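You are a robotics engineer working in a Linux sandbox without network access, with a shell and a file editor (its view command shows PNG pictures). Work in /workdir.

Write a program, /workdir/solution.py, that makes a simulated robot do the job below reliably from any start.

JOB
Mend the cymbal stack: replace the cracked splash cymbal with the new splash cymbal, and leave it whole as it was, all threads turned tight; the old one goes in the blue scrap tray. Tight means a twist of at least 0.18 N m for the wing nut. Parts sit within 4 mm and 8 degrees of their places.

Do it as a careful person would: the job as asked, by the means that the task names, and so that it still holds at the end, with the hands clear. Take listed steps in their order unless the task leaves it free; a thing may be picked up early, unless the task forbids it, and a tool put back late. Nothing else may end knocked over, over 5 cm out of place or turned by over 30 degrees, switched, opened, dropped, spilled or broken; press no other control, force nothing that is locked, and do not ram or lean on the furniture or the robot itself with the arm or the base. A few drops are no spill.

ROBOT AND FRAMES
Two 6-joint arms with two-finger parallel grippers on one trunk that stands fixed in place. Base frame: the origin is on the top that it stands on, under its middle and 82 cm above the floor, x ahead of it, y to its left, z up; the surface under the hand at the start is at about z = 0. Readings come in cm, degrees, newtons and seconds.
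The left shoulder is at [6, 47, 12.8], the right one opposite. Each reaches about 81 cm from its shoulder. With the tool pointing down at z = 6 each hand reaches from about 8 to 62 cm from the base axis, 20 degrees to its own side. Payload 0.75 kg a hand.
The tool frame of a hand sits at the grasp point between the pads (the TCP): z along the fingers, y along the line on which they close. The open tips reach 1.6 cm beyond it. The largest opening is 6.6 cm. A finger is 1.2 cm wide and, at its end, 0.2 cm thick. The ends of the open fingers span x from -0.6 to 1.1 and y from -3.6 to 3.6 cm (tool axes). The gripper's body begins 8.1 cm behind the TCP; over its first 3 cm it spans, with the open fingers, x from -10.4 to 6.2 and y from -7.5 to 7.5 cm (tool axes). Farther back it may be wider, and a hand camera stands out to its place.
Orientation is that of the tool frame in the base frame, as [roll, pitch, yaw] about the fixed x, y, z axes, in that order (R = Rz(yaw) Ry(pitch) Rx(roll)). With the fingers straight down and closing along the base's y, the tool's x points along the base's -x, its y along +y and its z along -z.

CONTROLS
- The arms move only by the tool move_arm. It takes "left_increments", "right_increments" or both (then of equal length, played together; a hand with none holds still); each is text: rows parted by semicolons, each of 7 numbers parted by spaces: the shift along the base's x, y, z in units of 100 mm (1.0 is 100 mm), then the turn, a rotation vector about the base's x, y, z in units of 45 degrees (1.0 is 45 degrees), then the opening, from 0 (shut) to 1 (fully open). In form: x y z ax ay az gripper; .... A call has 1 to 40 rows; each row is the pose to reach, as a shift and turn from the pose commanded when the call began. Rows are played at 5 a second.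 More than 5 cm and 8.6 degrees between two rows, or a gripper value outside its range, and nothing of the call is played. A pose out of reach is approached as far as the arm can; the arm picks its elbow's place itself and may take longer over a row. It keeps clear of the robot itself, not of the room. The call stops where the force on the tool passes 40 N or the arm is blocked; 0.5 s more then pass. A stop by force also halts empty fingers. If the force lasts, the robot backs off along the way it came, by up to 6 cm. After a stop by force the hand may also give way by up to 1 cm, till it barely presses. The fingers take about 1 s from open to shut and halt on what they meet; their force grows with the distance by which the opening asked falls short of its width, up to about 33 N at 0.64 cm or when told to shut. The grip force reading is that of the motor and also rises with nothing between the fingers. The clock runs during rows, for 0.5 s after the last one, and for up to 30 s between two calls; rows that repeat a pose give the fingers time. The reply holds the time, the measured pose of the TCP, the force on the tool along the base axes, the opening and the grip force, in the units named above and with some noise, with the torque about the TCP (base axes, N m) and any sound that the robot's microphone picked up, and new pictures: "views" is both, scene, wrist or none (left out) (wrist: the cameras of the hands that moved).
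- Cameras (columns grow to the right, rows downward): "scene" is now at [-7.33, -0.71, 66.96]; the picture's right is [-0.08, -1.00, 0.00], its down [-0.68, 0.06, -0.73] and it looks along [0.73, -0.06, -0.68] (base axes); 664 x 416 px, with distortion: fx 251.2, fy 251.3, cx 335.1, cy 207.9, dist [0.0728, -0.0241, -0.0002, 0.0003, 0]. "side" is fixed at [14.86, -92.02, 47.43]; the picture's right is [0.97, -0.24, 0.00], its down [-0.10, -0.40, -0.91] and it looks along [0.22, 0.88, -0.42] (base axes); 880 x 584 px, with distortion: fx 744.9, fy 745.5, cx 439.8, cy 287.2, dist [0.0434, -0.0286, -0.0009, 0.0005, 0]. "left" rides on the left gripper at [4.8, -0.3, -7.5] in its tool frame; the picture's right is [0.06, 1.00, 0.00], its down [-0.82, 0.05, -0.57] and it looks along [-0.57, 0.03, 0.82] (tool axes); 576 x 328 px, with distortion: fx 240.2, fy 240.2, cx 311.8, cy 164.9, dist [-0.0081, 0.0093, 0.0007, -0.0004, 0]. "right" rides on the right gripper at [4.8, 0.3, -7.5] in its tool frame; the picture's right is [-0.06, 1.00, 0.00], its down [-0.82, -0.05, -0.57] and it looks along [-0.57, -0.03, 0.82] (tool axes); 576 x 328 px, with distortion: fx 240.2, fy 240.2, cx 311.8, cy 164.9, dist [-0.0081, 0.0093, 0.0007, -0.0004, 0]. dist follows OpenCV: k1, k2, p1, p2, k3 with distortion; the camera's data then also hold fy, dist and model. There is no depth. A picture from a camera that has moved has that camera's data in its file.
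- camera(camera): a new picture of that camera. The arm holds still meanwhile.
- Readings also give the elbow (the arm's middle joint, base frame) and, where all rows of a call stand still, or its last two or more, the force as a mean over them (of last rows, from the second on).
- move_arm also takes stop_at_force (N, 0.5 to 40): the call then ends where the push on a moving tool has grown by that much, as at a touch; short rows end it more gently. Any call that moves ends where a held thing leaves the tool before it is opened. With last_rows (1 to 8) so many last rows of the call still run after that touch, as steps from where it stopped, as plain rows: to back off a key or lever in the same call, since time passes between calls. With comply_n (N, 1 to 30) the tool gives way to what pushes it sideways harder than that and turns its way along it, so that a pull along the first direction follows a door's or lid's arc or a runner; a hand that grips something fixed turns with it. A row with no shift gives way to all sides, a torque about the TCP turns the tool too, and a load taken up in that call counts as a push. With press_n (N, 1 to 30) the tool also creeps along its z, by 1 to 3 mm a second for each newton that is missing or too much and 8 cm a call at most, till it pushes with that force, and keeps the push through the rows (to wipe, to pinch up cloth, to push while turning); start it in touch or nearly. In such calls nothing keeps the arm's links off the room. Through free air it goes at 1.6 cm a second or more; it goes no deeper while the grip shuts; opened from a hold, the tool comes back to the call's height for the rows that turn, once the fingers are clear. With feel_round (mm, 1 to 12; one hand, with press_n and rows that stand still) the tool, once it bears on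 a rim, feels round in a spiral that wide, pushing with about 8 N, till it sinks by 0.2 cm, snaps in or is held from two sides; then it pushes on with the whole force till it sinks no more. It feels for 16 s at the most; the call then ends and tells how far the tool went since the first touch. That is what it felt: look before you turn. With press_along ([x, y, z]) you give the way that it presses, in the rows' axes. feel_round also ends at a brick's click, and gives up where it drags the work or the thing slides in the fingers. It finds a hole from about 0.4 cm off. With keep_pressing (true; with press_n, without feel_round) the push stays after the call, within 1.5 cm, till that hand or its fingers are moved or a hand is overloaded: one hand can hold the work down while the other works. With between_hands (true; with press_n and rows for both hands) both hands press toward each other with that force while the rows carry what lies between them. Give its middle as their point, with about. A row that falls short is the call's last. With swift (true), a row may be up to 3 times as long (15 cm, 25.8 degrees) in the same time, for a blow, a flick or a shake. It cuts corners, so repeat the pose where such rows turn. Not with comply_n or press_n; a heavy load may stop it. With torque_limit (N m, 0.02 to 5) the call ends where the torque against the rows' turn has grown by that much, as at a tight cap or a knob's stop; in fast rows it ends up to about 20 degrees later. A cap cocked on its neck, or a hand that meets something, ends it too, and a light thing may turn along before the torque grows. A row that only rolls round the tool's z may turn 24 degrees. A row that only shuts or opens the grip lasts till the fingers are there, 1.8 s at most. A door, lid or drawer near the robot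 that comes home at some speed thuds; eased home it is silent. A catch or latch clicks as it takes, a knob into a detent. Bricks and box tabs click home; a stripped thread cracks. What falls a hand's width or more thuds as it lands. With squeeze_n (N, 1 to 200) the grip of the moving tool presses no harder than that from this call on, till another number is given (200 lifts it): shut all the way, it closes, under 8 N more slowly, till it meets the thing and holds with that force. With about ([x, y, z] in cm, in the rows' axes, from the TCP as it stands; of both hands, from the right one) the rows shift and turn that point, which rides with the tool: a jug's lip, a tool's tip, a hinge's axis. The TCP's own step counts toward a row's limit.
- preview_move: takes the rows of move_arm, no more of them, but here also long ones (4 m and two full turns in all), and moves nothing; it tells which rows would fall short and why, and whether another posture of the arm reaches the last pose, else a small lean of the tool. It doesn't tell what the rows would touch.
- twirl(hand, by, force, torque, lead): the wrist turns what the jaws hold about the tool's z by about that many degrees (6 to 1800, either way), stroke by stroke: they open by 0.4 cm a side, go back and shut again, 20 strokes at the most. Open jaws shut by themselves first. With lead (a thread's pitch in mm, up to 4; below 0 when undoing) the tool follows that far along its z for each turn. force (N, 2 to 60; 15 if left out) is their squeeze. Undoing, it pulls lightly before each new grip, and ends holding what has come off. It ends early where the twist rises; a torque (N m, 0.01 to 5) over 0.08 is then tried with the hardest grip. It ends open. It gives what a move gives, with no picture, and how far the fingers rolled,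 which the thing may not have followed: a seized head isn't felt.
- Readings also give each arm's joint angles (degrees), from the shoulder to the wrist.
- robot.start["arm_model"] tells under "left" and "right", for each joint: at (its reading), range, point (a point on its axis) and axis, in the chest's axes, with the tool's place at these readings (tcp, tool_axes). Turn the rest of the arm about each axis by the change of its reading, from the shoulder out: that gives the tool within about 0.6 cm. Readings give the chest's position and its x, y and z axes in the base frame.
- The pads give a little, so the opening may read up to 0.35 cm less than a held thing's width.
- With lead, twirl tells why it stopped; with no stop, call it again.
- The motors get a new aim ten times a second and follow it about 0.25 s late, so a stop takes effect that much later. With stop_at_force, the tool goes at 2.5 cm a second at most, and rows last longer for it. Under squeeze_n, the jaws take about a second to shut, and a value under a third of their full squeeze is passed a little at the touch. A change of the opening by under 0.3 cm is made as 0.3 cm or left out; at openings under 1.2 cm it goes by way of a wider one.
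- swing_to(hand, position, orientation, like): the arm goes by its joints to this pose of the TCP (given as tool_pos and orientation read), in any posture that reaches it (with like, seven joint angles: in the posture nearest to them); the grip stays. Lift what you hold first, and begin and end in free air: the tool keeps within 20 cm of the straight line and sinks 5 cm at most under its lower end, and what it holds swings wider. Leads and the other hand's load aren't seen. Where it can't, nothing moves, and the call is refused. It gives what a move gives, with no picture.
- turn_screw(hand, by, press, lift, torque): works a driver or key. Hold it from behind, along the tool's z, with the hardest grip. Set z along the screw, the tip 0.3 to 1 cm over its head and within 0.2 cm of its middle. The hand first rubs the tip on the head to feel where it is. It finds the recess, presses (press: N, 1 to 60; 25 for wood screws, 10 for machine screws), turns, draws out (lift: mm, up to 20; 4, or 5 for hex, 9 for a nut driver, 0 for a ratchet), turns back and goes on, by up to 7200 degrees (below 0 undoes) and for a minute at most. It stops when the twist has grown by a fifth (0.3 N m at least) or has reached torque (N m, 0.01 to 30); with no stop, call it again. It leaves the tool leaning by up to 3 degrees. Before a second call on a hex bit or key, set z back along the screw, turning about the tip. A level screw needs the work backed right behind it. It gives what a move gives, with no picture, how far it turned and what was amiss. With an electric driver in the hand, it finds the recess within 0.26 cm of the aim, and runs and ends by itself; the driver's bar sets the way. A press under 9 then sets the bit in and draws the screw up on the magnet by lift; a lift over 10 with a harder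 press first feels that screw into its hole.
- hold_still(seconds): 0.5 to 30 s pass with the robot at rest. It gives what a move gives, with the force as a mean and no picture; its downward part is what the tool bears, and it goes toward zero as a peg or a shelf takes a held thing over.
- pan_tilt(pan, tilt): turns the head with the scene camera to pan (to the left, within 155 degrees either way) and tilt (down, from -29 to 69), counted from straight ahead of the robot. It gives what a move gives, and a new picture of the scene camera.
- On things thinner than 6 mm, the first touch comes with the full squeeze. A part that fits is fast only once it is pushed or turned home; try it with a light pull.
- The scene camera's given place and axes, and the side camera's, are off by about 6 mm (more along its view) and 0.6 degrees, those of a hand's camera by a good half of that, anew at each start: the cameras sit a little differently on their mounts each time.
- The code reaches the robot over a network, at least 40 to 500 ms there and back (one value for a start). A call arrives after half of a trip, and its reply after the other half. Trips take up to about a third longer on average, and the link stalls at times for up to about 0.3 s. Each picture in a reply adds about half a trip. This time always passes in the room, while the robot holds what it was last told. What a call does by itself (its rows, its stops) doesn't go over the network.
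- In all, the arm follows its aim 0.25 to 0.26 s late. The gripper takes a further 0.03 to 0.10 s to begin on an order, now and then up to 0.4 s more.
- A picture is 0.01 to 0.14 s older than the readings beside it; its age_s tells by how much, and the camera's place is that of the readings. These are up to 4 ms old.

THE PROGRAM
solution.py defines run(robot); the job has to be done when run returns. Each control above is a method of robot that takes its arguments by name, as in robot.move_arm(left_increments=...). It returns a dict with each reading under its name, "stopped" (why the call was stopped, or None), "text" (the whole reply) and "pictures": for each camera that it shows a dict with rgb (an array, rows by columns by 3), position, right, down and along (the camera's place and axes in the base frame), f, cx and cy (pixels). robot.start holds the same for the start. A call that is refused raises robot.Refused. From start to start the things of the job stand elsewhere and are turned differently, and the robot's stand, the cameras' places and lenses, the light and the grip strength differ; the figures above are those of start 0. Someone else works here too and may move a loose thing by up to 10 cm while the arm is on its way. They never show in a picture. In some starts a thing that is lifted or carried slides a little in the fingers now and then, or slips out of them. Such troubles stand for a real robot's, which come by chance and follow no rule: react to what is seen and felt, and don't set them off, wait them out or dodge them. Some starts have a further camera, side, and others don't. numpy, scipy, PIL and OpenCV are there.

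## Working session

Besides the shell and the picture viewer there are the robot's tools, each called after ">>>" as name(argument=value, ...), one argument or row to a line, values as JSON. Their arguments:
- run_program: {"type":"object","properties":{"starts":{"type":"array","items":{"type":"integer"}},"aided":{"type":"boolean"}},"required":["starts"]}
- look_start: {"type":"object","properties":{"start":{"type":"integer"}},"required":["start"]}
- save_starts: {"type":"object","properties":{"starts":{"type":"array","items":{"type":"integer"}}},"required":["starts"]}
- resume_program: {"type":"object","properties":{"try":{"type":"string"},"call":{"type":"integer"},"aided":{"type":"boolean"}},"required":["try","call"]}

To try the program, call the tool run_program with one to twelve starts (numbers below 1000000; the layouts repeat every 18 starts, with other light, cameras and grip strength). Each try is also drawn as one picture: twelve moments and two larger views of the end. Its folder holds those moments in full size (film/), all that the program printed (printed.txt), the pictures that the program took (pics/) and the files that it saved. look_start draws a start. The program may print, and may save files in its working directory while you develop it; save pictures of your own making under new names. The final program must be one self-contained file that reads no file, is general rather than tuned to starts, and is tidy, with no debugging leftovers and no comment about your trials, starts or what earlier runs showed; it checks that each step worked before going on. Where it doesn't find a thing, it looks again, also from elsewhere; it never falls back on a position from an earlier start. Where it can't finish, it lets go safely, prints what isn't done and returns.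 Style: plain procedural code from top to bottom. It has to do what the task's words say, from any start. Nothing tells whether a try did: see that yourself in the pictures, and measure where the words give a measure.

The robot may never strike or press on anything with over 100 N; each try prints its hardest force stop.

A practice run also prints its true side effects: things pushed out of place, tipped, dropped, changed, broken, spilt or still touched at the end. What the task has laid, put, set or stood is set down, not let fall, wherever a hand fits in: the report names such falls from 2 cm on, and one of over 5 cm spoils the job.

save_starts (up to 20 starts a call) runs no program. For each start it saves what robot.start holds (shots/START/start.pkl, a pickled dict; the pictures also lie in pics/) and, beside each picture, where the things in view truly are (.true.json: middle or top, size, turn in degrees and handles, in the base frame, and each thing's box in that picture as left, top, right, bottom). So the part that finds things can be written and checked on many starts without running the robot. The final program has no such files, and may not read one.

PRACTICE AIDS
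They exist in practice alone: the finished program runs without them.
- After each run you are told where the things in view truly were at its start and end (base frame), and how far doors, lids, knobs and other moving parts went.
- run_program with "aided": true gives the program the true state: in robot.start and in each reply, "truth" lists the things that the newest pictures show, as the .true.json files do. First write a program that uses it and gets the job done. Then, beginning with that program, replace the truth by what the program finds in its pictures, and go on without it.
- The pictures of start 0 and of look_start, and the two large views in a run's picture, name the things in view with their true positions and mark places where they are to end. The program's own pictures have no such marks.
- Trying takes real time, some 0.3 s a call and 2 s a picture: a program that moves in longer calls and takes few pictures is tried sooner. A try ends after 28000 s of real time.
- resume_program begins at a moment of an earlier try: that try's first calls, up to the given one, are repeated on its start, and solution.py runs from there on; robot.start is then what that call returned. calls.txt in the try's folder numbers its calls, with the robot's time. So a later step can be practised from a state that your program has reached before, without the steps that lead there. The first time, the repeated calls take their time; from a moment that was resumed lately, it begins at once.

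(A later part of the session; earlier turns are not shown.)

View /workdir/v/m.png

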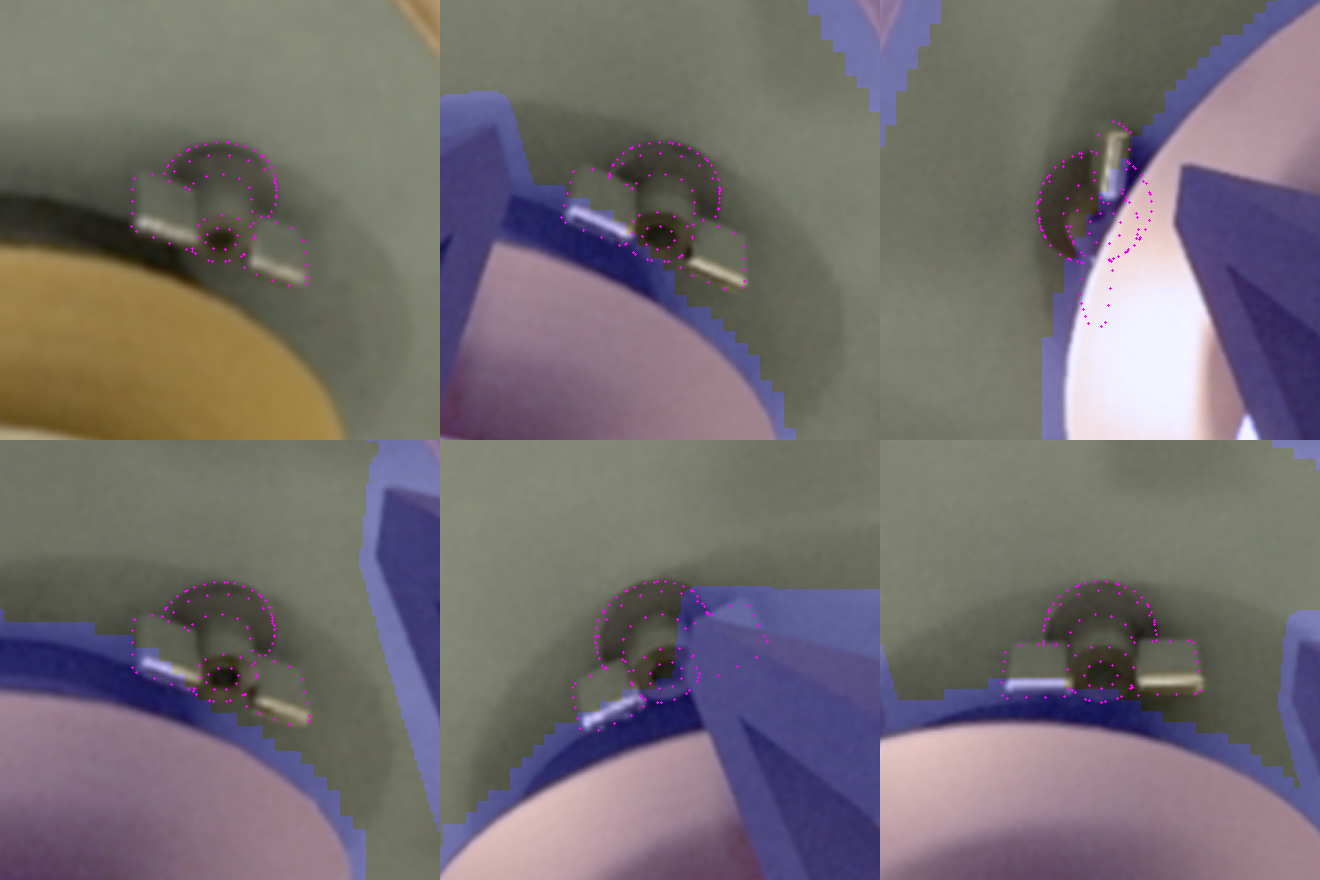

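```bash
cd /workdir && wc -l src/*.py && cat src/f_find.py
```

```text
  131 src/a_head.py
  232 src/b_arm.py
  195 src/c_room.py
  266 src/d_see.py
  114 src/d_see_parts.py
  124 src/e_learn.py
  202 src/f_find.py
  483 src/g_handle.py
  190 src/h_nut.py
  148 src/z_run.py
 2085 total
# ------------------------------------------------------------------------- finding the parts again

def fit_part(cell, view, part, guesses, spread, pivot=None, shape=None, search=True):
    """The pose near one of these at which the part lies on the picture's edges, and how well it does."""
    fits = []
    for searching, pose in product((False, True) if search else (False,), guesses):
        middle = middle_of(part, pose) if pivot is None else pivot
        own = likeness(view, ring(pose, 0.6 * part.radius, 0.35 * part.height, 40)[:, 0]) if part is cell.bell else None
        for stage in (searching, False):
            outline = unhidden(cell, view, outline_of(view, shape or part, pose), but=part)
            fit = fit_outline(view, outline, spread, middle, stage, own)
            pose = fit.pose = fit.motion @ pose
        fit.good = fit.share > (0.7 if part.is_cymbal else 0.5) and fit.count > 40
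        fit.good &= part is not cell.felt or np.median(redness(view, ring(pose, 1.2, 1.9, 8)[:, 0])) > 0.1
        fits.append(fit)
        if fit.good and fit.share > 0.93:
            break
    fit = max(fits, key=lambda fit: (fit.good, fit.share))
    trace("fit", part.name, carry(inverse(cell.board), fit.pose[:3, 3]), rotation_vector(fit.pose), share=fit.share, n=fit.count, miss=fit.miss)  #dev
    return fit


def redness(view, points):
    red, green, blue = np.moveaxis(sample(cv2.blur(view.shade, (5, 5)), project(view, points)), -1, 0)
    return (red - 2 * green + blue) / (red + 0.02)


def see_again(cell, view, part, shift=0.4, lean=2.0, guesses=None, least=0.0):
    """Corrects the pose of a resting part from a picture. Tells whether the part is there."""
    spread = spread_of(shift, shift, 0.2, lean, lean, 0.01 if part.is_cymbal else 10)
    fit = fit_part(cell, view, part, guesses or [part.pose], spread)
    note(cell, "again", view, part, fit.pose)  #dev
    if not fit.good or fit.share < least:
        return False
    part.pose = part.last_pose = fit.pose
    return True


def see_held(cell, arm):
    """Measures how the part sits in the fingers: a cymbal from the head, the others from the hand."""
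    part = arm.held
    view = look(cell, "scene" if part.is_cymbal else arm.name)
    tool = true_tool(arm)
    pivot, pose = carry(tool, UP * 0.6), tool @ part.in_hand
    fits = []
    for wide in (1, 3):
        sizes = (0.3, 0.1, 0.3, 2.0, 2.0, 1.0) if part.is_cymbal else (0.15, 0.03, 0.15, 0.7, 3.0, 1.0)
        spread = spread_of(*np.multiply(sizes, wide), axes=tool[:3, :3])
        shape = squashed(part, 0.92) if part is cell.felt else part
        fits.append(fit_part(cell, view, part, [pose], spread, pivot, shape))
        if fits[-1].share > 0.8:
            break
    fit = max(fits, key=lambda fit: fit.share)
    if part is cell.felt:
        fits = [fit_part(cell, view, part, [fit.pose], spread, pivot, squashed(part, share), search=False)
                for share in np.arange(0.83, 1.0, 0.02)]
        fit = min(fits, key=lambda fit: fit.miss)
    note(cell, "held", view, part, fit.pose)  #dev
    trace("held change", change_of(inverse(tool) @ fit.pose @ inverse(part.in_hand), part.in_hand[:3, 3]))  #dev
    if fit.good:
        part.in_hand = inverse(tool) @ fit.pose
    return fit.good


def resting_poses(cell, part):
    """The ways in which the part may rest on a flat top, its middle over the origin: upright, lying or upside down."""
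    ways = {0: 180, 114: 360, 180: 180} if part is cell.nut else {0: 1, 90: 180} if part is cell.felt else {0: 1}
    for tilt, spins in ways.items():
        for spin in range(0, spins, 15):
            pose = turning(UP * spin) @ turning((0, tilt, 0)) @ pose_of(-UP * part.height / 2)
            yield shifted(pose, -UP * carry(pose, part.corners)[:, 2].min())


def poses_on_rod(cell, part):
    spins = range(0, 180, 30) if part is cell.nut else [0]
    return [on_stand(cell, part.seat + rise) @ turning(UP * spin) for spin in spins for rise in (0, 0.7)]


def cover_things(cell, view, on_cymbals):
    """Marks what is known in a hand's picture as not to be used, but for the open ground or the cymbals' faces."""
    pixels = np.dstack(np.indices(view.covered.shape)[::-1, 2::4, 2::4]).reshape(-1, 2)
    rays = np.c_[(pixels - view.middle) / view.focal, np.ones(len(pixels))] @ view.pose[:3, :3].T
    drops = view.pose[2, 3] - np.arange(MAT_TOP, ROD_TOP, 0.5)
    points = view.pose[:3, 3] + np.multiply.outer(drops, rays / np.maximum(-rays[:, 2:], 0.01))
    gaps = obstacle_gaps(cell, points.reshape(-1, 3)).reshape(points.shape[:2]).min(axis=0)
    known = (gaps < 0.6) | (np.abs(off_mat(cell, points[0])) < 1.0) | (rays[:, 2] > -0.4)
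    for part in resting_cymbals(cell) if on_cymbals else []:
        known &= ~behind_disc(view.pose[:3, 3], points[0], part.pose, part.radius + 2)
        rim = np.clip(project(view, ring(part.pose, part.radius)[:, 0]), -3000, 3000)
        cv2.polylines(view.covered, [rim.round().astype(np.int32)], True, 1, 9)
    known = known.reshape(view.covered[2::4, 2::4].shape).astype(np.uint8)
    view.covered |= cv2.resize(known, view.covered.shape[::-1], interpolation=cv2.INTER_NEAREST)


def ground_at(cell, place):
    """The pose of the surface at this place, which slopes on a cymbal."""
    ways = np.array([heading(azimuth) for azimuth in (0, 90, 180, 270)])
    rises = floor_under(cell, place + UP + 0.1 * ways) - place[2]
    slope = np.where(np.abs(rises) < 0.05, rises / 0.2, 0) @ ways
    return pose_of(place, rotation(np.degrees(cross(slope, UP))))


def likely_poses(cell, view, part, around, reach, on_cymbals):
    """Tries the part's outline at all free places near this one. Returns the poses, the likeliest first."""
    cover_things(cell, view, on_cymbals)
    field, poses = edge_directions(view, 2.0), list(resting_poses(cell, part))
    tile = np.array(list(product(np.arange(-3, 3, 0.3), np.arange(-3, 3, 0.3), [0.0])))
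    steps = np.arange(-reach, reach + 1, 6)
    guesses = []
    for middle in np.array(list(product(steps + around[0], steps + around[1], [ROD_TOP * on_cymbals]))):
        places = middle + tile
        places[:, 2] = floor_under(cell, places)
        places = places[(things_gaps(cell, places + UP) > 0.7) & ((places[:, 2] > TRAY_FLOOR) == on_cymbals)]
        if part is cell.felt and len(places):
            places = places[redness(view, places + UP * 1.6) > 0.1]
        for pose in poses if in_sight(view, places + UP).any() else []:
            outline = outline_of(view, part, shifted(pose, places.mean(axis=0))) - places.mean(axis=0)
            outline = outline[::1 + len(outline) // 70]
            scores = agreement(field, *pixels_and_normals(view, outline + places[:, None, None])) / len(outline)
            guesses.append((scores.max(), ground_at(cell, places[scores.argmax()]) @ pose))
    guesses.sort(key=lambda guess: -guess[0])
    trace("guesses", [(round(float(g[0]), 2), carry(inverse(cell.board), g[1][:3, 3]).round(1).tolist(), round(angle_between(g[1][:3, 2], UP))) for g in guesses[:4]])  #dev
    return [pose for score, pose in guesses if score > 0.1]


def look_from(cell, target, distance, turns):
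    """A picture of the target by the nearer free hand, or None if no hand can get there."""
    free = [arm for arm in cell.arms.values() if not arm.held]
    free.sort(key=lambda arm: np.linalg.norm(target - arm.points[0]))
    for arm, turn, pitch, roll in product(free, turns, (80, 65, 50, 35), (0, 180)):
        pose = aimed_at(target, tool_axes(azimuth_of(target - arm.points[0]) + turn, pitch, roll), distance, 25)
        if room_at(cell, arm, pose) > 2.5:
            stand_by(cell, other_arm(cell, arm))
            travel(cell, arm, pose, 1.0)
            return look(cell, arm.name)
    return None


def seen_at(cell, part, place, on_cymbals):
    """Looks closely at a place, from two sides if need be. Tells whether the part rests there."""
    for turns in ((0, 30, -30), (60, -60, 90, -90)):
        view = look_from(cell, place, 13 + 2 * part.radius, turns)
        poses = likely_poses(cell, view, part, place, 0, on_cymbals)[:24] if view else []
        if poses and see_again(cell, view, part, 0.25, 1.0, poses, least=0.65):
            return True
    return False


def find_part(cell, part):
    """Looks for a part that is not where it was: on the rod, near its last place, on the cymbals, then all over."""
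    around, ruled_out = part.last_pose[:3, 3] * [1, 1, 0] + UP, []
    off_stand = np.linalg.norm(around - on_stand(cell, 1)[:3, 3]) > 3
    guesses = [part.last_pose] if part.is_cymbal and off_stand else poses_on_rod(cell, part)
    tops = [(middle_of(other, other.pose), True) for other in resting_cymbals(cell)]
    tops.sort(key=lambda top: np.linalg.norm(top[0] - around))
    grounds = [(on_board(cell, x, y, 1)[:3, 3], False) for x in (-14, 4) for y in (0, -22, 22)]
    stations = list(product(((0, 30, -30), (50, 70), (-50, -70)), [(around, False)] + tops[:1]))
    for turns, (target, on_cymbals) in stations + list(product([(0, 30, -30)], grounds + tops[1:])):
        view = look_from(cell, target, 29, turns)
        if view is None:
            continue
        if see_again(cell, view, part, 0.15, 4, guesses, least=0.65):
            return
        places = [middle_of(part, pose) for pose in likely_poses(cell, view, part, target, 18, on_cymbals)]
        places = [place for place in places if all(np.linalg.norm(place - other) > 3 for other in ruled_out)]
        if places and seen_at(cell, part, places[0], on_cymbals):
            return
        ruled_out += places[:1]
    raise Unfinished(f"the {part.name} was not found again")


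def see_stand(cell):
    """Looks whether the loose stand has been shifted, by its base and the rims of the cymbals on it."""
    move_stand(cell, np.zeros(2))
    view, foot = look(cell, "scene"), on_stand(cell, 0)
    rims = [ring(part.pose, part.radius) for part in stack_of(cell) if part.is_cymbal]
    base = ring(foot, BASE_RADIUS, MAT_TOP, 120)
    near_side = base[(base[:, 0] - foot[:3, 3]) @ unit(foot[:3, 3]) < -1]
    outline = unhidden(cell, view, np.vstack([near_side] + rims))
    fit = fit_outline(view, outline, spread_of(0.6, 0.6, 0.01, 0.01, 0.01, 0.01), foot[:3, 3])
    shift = (inverse(foot) @ fit.motion @ foot)[:2, 3]
    trace("stand", shift, share=fit.share, n=fit.count)  #dev
    if fit.share > 0.8 and fit.count > 40 and np.linalg.norm(shift) > 0.25:
        move_stand(cell, shift)


def see_tray(cell):
    """Corrects the tray's pose from its blue patch in the head's picture. Tells how far it had moved, or None."""
    view = look(cell, "scene")
    red, _, blue = np.moveaxis(view.shade, -1, 0)
    view.shade = view.light = np.dstack([4 * np.clip((blue - red) / (blue + red + 0.05), 0.05, 0.25)] * 3)
    box = solid_of(np.array(list(product(*[(0.25 - TRAY_WIDTH / 2, TRAY_WIDTH / 2 - 0.25)] * 2, (MAT_TOP, TRAY_TOP)))))
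    pose = cell.tray
    for shift, turn in ((4, 10), (0.6, 2)):
        outline = unhidden(cell, view, carry(pose, silhouette(carry(inverse(pose), view.pose[:3, 3]), box))[::2])
        fit = fit_outline(view, outline, spread_of(shift, shift, 0.01, 0.01, 0.01, turn), pose[:3, 3])
        pose = fit.motion @ pose
    trace("tray", difference(pose, cell.tray), share=fit.share, n=fit.count)  #dev
    if fit.share < 0.4 or fit.count < 40:
        return None
    before, cell.tray = cell.tray, pose
    return np.linalg.norm(pose[:3, 3] - before[:3, 3])
```

```bash
cd /workdir && cat src/a_head.py src/z_run.py; cat /tmp/b.py; cat mk
```

```text
"""Mend the cymbal stack.

The stack is taken apart from the top (wing nut, bell cymbal, red felt, cracked splash), the
cracked splash is laid in the scrap tray, and the stack is built up again with the new splash.

Lengths are in cm and angles in degrees. A pose is a 4 x 4 matrix in the base frame. The joints
read a few degrees wrong, so each arm first learns its errors by looking at the cymbals.
"""
from itertools import product
from types import SimpleNamespace

import cv2
import numpy as np
from scipy.spatial import ConvexHull
from scipy.spatial.transform import Rotation

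UP = np.array([0.0, 0.0, 1.0])
HANDS = ("left", "right")

# The parts. Places on the board are counted from the foot of the stand's rod, with x away from
# the robot; heights of a part are counted from its lowest point.
MAT_MIDDLE, MAT_SIZE, MAT_TOP = (-2.5, -0.5), (27.6, 73.7), 0.8
TRAY_MIDDLE, TRAY_WIDTH, TRAY_FLOOR, TRAY_TOP = (-2.5, -25.0), 23.4, 1.2, 3.5
NEW_PEG, SPARE_PEG = (1.0, 26.0), (-12.5, 13.0)
ROD_TOP = 13.0
NEW_RIM, SPLASH_RIM, FELT_SEAT, BELL_RIM, NUT_SEAT = 4.24, 6.15, 8.4, 9.13, 11.0
SPLASH = SimpleNamespace(radius=10.0, height=2.2, slope=10.0)
BELL = SimpleNamespace(radius=7.0, height=1.85, slope=12.0)
DOME_RADIUS, BASE_RADIUS, BASE_TOP = 4.0, 6.6, 3.5
THREAD_PITCH, THREAD_LENGTH = 0.125, 0.76
# The nut and the felt stand up by themselves from leans up to this.
UPRIGHT = 55.0
# The wrist's reading (N m) at which the nut counts as firm: 0.18, the wrist's friction and a margin.
FIRM = 0.3


class Unfinished(Exception):
    """The job cannot go on."""


class Missed(Exception):
    """A step did not work and can be tried again."""


# ---------------------------------------------------------------------------------- geometry

def unit(v):
    return np.asarray(v, float) / (np.linalg.norm(v) + 1e-12)


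def cross(a, b):
    return np.array([a[1] * b[2] - a[2] * b[1], a[2] * b[0] - a[0] * b[2], a[0] * b[1] - a[1] * b[0]])


def rotation(vector):
    return cv2.Rodrigues(np.radians(np.asarray(vector, float)))[0]


def rotation_vector(matrix):
    return Rotation.from_matrix(matrix[:3, :3]).as_rotvec(degrees=True)


def pose_of(place=(0, 0, 0), axes=np.eye(3)):
    pose = np.eye(4)
    pose[:3, :3], pose[:3, 3] = axes, place
    return pose


def inverse(pose):
    return pose_of(-pose[:3, 3] @ pose[:3, :3], pose[:3, :3].T)


def carry(pose, points):
    return np.asarray(points, float) @ pose[:3, :3].T + pose[:3, 3]


def shifted(pose, shift):
    return pose_of(pose[:3, 3] + shift, pose[:3, :3])


def turning(vector, pivot=(0, 0, 0)):
    axes = rotation(vector)
    return pose_of(pivot - axes @ np.asarray(pivot, float), axes)


def nudge(change, pivot):
    """The motion that turns by change[3:] about the pivot and shifts by change[:3]."""
    return shifted(turning(change[3:], pivot), change[:3])


def change_of(motion, pivot):
    return np.r_[carry(motion, pivot) - pivot, rotation_vector(motion)]


def difference(goal, pose):
    return np.r_[goal[:3, 3] - pose[:3, 3], rotation_vector(goal[:3, :3] @ pose[:3, :3].T)]


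def between(first, last, share):
    return nudge(difference(last, first) * share, first[:3, 3]) @ first


def axes_from(z, x):
    z = unit(z)
    x = unit(x - z * np.dot(x, z))
    return np.column_stack([x, cross(z, x), z])


def heading(azimuth):
    return np.array([np.cos(np.radians(azimuth)), np.sin(np.radians(azimuth)), 0.0])


def azimuth_of(v):
    return np.degrees(np.arctan2(v[1], v[0]))


def angle_between(a, b):
    return np.degrees(np.arctan2(np.linalg.norm(cross(a, b)), np.dot(a, b)))


def angle_about(axis, a, b):
    return np.degrees(np.arctan2(axis @ cross(a, b), a @ b - (a @ axis) * (b @ axis)))


def tool_axes(azimuth, pitch, roll):
    """Fingers toward the azimuth, pitched down; the camera is below at roll 0 and left at 90."""
    z = heading(azimuth) * np.cos(np.radians(pitch)) - UP * np.sin(np.radians(pitch))
    left = heading(azimuth + 90)
    return axes_from(z, cross(left, z) * np.cos(np.radians(roll)) + left * np.sin(np.radians(roll)))


# --------------------------------------------------------------------------------------- the job

def set_up(cell):
    """Raises the hands out of the head's view, finds the board and learns the arms' errors."""
    if resumed(cell): return  #dev
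    cell.arms = {name: set_up_arm(cell.robot.start, name) for name in HANDS}
    set_up_parts(cell)
    take_readings(cell, cell.robot.start)
    for arm in cell.arms.values():
        get_in_step(cell, arm)
        play(cell, arm, in_rows(arm, arm.angles, angles_for(arm, rest_pose(arm))))
    find_board(cell)
    trace("board", cell.board[:3, 3], azimuth_of(cell.board[:3, 0]), cell.head_error[:3, 3], rotation_vector(cell.head_error))  #dev
    for arm in cell.arms.values():
        learn_arm(cell, arm)
        trace("errors", arm.errors)  #dev
        stand_by(cell, arm)


def free_hands(cell):
    return [arm for arm in (nut_arm(cell), other_arm(cell, nut_arm(cell))) if not arm.held]


def hand_for(cell, part):
    if part.is_cymbal:
        return cell.arms["right" if part is cell.cracked else "left"]
    if on_rod(cell, part):
        return free_hands(cell)[0]
    best = max(free_hands(cell), key=lambda arm: min(1.3, roomiest(cell, arm, small_grips(cell, arm, part), 1.3).room))
    return next((arm for arm in (best, other_arm(cell, best)) if roomiest(cell, arm, small_grips(cell, arm, part), 0.7).poses), best)


def take(cell, part):
    """Sees to it that a hand holds the part, with the other hand out of its way."""
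    arm = holder_of(cell, part) or hand_for(cell, part)
    if arm.held not in (None, part):
        hand_over(cell, arm)
    stand_by(cell, other_arm(cell, arm))
    if part is cell.nut and on_rod(cell, part):
        unscrew_nut(cell, arm)
    elif not arm.held:
        (pick_cymbal if part.is_cymbal else pick_small)(cell, arm, part)
    return arm


def things_left(cell):
    """What the job still lacks, as far as the places of the parts are known."""
    left = [f"the {part.name} is not on the rod" for part in cell.order if not on_rod(cell, part)]
    left += [f"the {part.name} lies askew" for part in stack_of(cell) if part.is_cymbal and lean_of(part) > 5]
    left += ["the cracked splash is not in the scrap tray"] * (not in_tray(cell, cell.cracked))
    return left + ["the wing nut is not tight"] * (not cell.tight)


def inspect(cell):
    """With both hands clear, looks once more at the cymbals and the tray. Tells whether all is well."""
    for arm in cell.arms.values():
        stand_by(cell, arm)
    see_tray(cell)
    view = look(cell, "scene")
    for part in (cell.bell, cell.new, cell.cracked):
        if not see_again(cell, view, part, 0.3 if on_rod(cell, part) else 1.0):
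            part.pose = None
    return not things_left(cell)


def next_step(cell):
    """Does the next thing that the places of the parts call for. Tells whether the job is done."""
    lost = [part for part in cell.parts if pose_now(cell, part) is None]
    stack = stack_of(cell)
    sound = stack == cell.order[:len(stack)] and not any(part.is_cymbal and lean_of(part) > 5 for part in stack[:-1])
    due = cell.order[len(stack)] if sound and len(stack) < 4 and in_tray(cell, cell.cracked) else None
    spare = [arm for arm in cell.arms.values()
             if arm.held in (cell.nut, cell.felt) and (arm.held is not due or lean_in_hand(due) > UPRIGHT)]
    strays = [part for part in (cell.nut, cell.felt) if lies_on_something(cell, part)]
    trace("STEP", [part.name for part in stack], "lost", [part.name for part in lost], "held", [arm.held and arm.held.name for arm in cell.arms.values()])  #dev
    checkpoint(cell, "step")  #dev
    if lost:
        find_part(cell, lost[0])
    elif spare:
        park(cell, spare[0])
    elif strays:
        take(cell, strays[0])
    elif not sound:
        take(cell, stack[-1])
    elif not in_tray(cell, cell.cracked):
        lay_in_tray(cell, take(cell, cell.cracked))
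    elif stack and stack[-1].is_cymbal and lean_of(stack[-1]) > 2.5:
        nudge_level(cell, free_hands(cell)[0], stack[-1])
    elif due and not holder_of(cell, due):
        take(cell, due)
    elif due:
        put_on_rod(cell, take(cell, due), due.seat + THREAD_LENGTH * (due is cell.nut))
    elif not cell.tight:
        tighten_nut(cell, nut_arm(cell))
    else:
        return inspect(cell)
    return False


def attempt(cell, action, *arguments):
    """Does the action and returns what it returns, or reports what went wrong with it."""
    try:
        return action(cell, *arguments)
    except (Missed, cell.robot.Refused) as trouble:
        print(f"Setback: {trouble}.")
        trace("MISSED", trouble)  #dev
        cell.setbacks += 1
        return None


def mend(cell):
    for _ in range(80):
        setbacks = cell.setbacks
        if attempt(cell, next_step):
            return
        if cell.setbacks > 15:
            break
        if cell.setbacks > setbacks:
            for arm in cell.arms.values():
                attempt(cell, back_off, arm)
                if arm.held in (cell.nut, cell.felt):
                    attempt(cell, park, arm)
            see_stand(cell)
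    raise Unfinished("too many steps went wrong")


def put_everything_down(cell):
    for arm, _ in product(cell.arms.values(), range(3)):
        attempt(cell, back_off, arm)
        if arm.held:
            attempt(cell, lay_aside if arm.held.is_cymbal else park, arm)
        attempt(cell, stand_by, arm)


def run(robot):
    robot = Logged(robot)  #dev
    cell = SimpleNamespace(robot=robot, setbacks=0)
    try:
        set_up(cell)
    except (Unfinished, Missed, robot.Refused) as trouble:
        print(f"Nothing is done: {trouble}.")
        return
    try:
        mend(cell)
        print("Done: the new splash is on the stack, the wing nut is tight, the cracked splash is in the tray.")
    except Unfinished as trouble:
        put_everything_down(cell)
        print(f"Stopped, because {trouble}. Not done: {'; '.join(things_left(cell)) or 'the last check'}.")
import sys,os,time; sys.path.insert(0,'/workdir'); os.chdir('/tmp')
from ov import *
import solution as S
for run in sys.argv[1:]:
    run=glob.glob('/workdir/runs/'+run)[0]
    L={n:d for n,name,kw,d in load(run.split('/')[-1])}
    cps={int(f.split('/c_')[1].split('_')[0]):f for f in glob.glob(run+'/c_*')}; shown=0
    for f in sorted(glob.glob(run+'/n_*again*')):
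        n=int(f.split('/n_')[1][:4]); v,name,pose,t,board=noted(f)
        k=max(c for c in cps if c<n); cell=SimpleNamespace(**pickle.load(open(cps[k],'rb'))[1]); take_readings(cell,L[max(m for m in L if m<=n and 'left_joint angles' in L[m])])
        fresh=SimpleNamespace(); set_up_parts(fresh)
        for a,b in zip(cell.parts,fresh.parts): vars(a).update(vars(b))
        part=next(p for p in cell.parts if p.name==name)
        if pose_now(cell,part) is not None or v.shade.shape[1]!=576 or shown>=4: continue
        v.covered[:]=0; cover_robot(cell,v,min(cell.arms.values(),key=lambda a:np.linalg.norm(true_tool(a)[:3,3]-v.pose[:3,3])))
        S0=np.array(next(t for t in L[0]['truth'] if t['name']=='cymbal stand')['centre'])*[1,1,0]
        true=np.array(t['centre'])-S0; g=[]; S.trace=lambda *a,**k: a[0]=='guesses' and g.append(a[1])
        t0=time.time(); P=S.likely_poses(cell,v,part,carry(cell.board,true),18); shown+=1
        print(run[-12:],n,name[-4:],'true',true,t['tilt'],bool(in_sight(v,carry(cell.board,true))),g[0][:2],'%.0fs'%(time.time()-t0))
#!/bin/bash
cd /workdir; cat xt.py src/z_run.py > /tmp/job.py; python build.py /tmp/job.py && python -c "import ast;ast.parse(open('solution.py').read())" && python -m pyflakes solution.py 2>/dev/null | grep -v "devtrace\|may be undefined"
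exit 0
```

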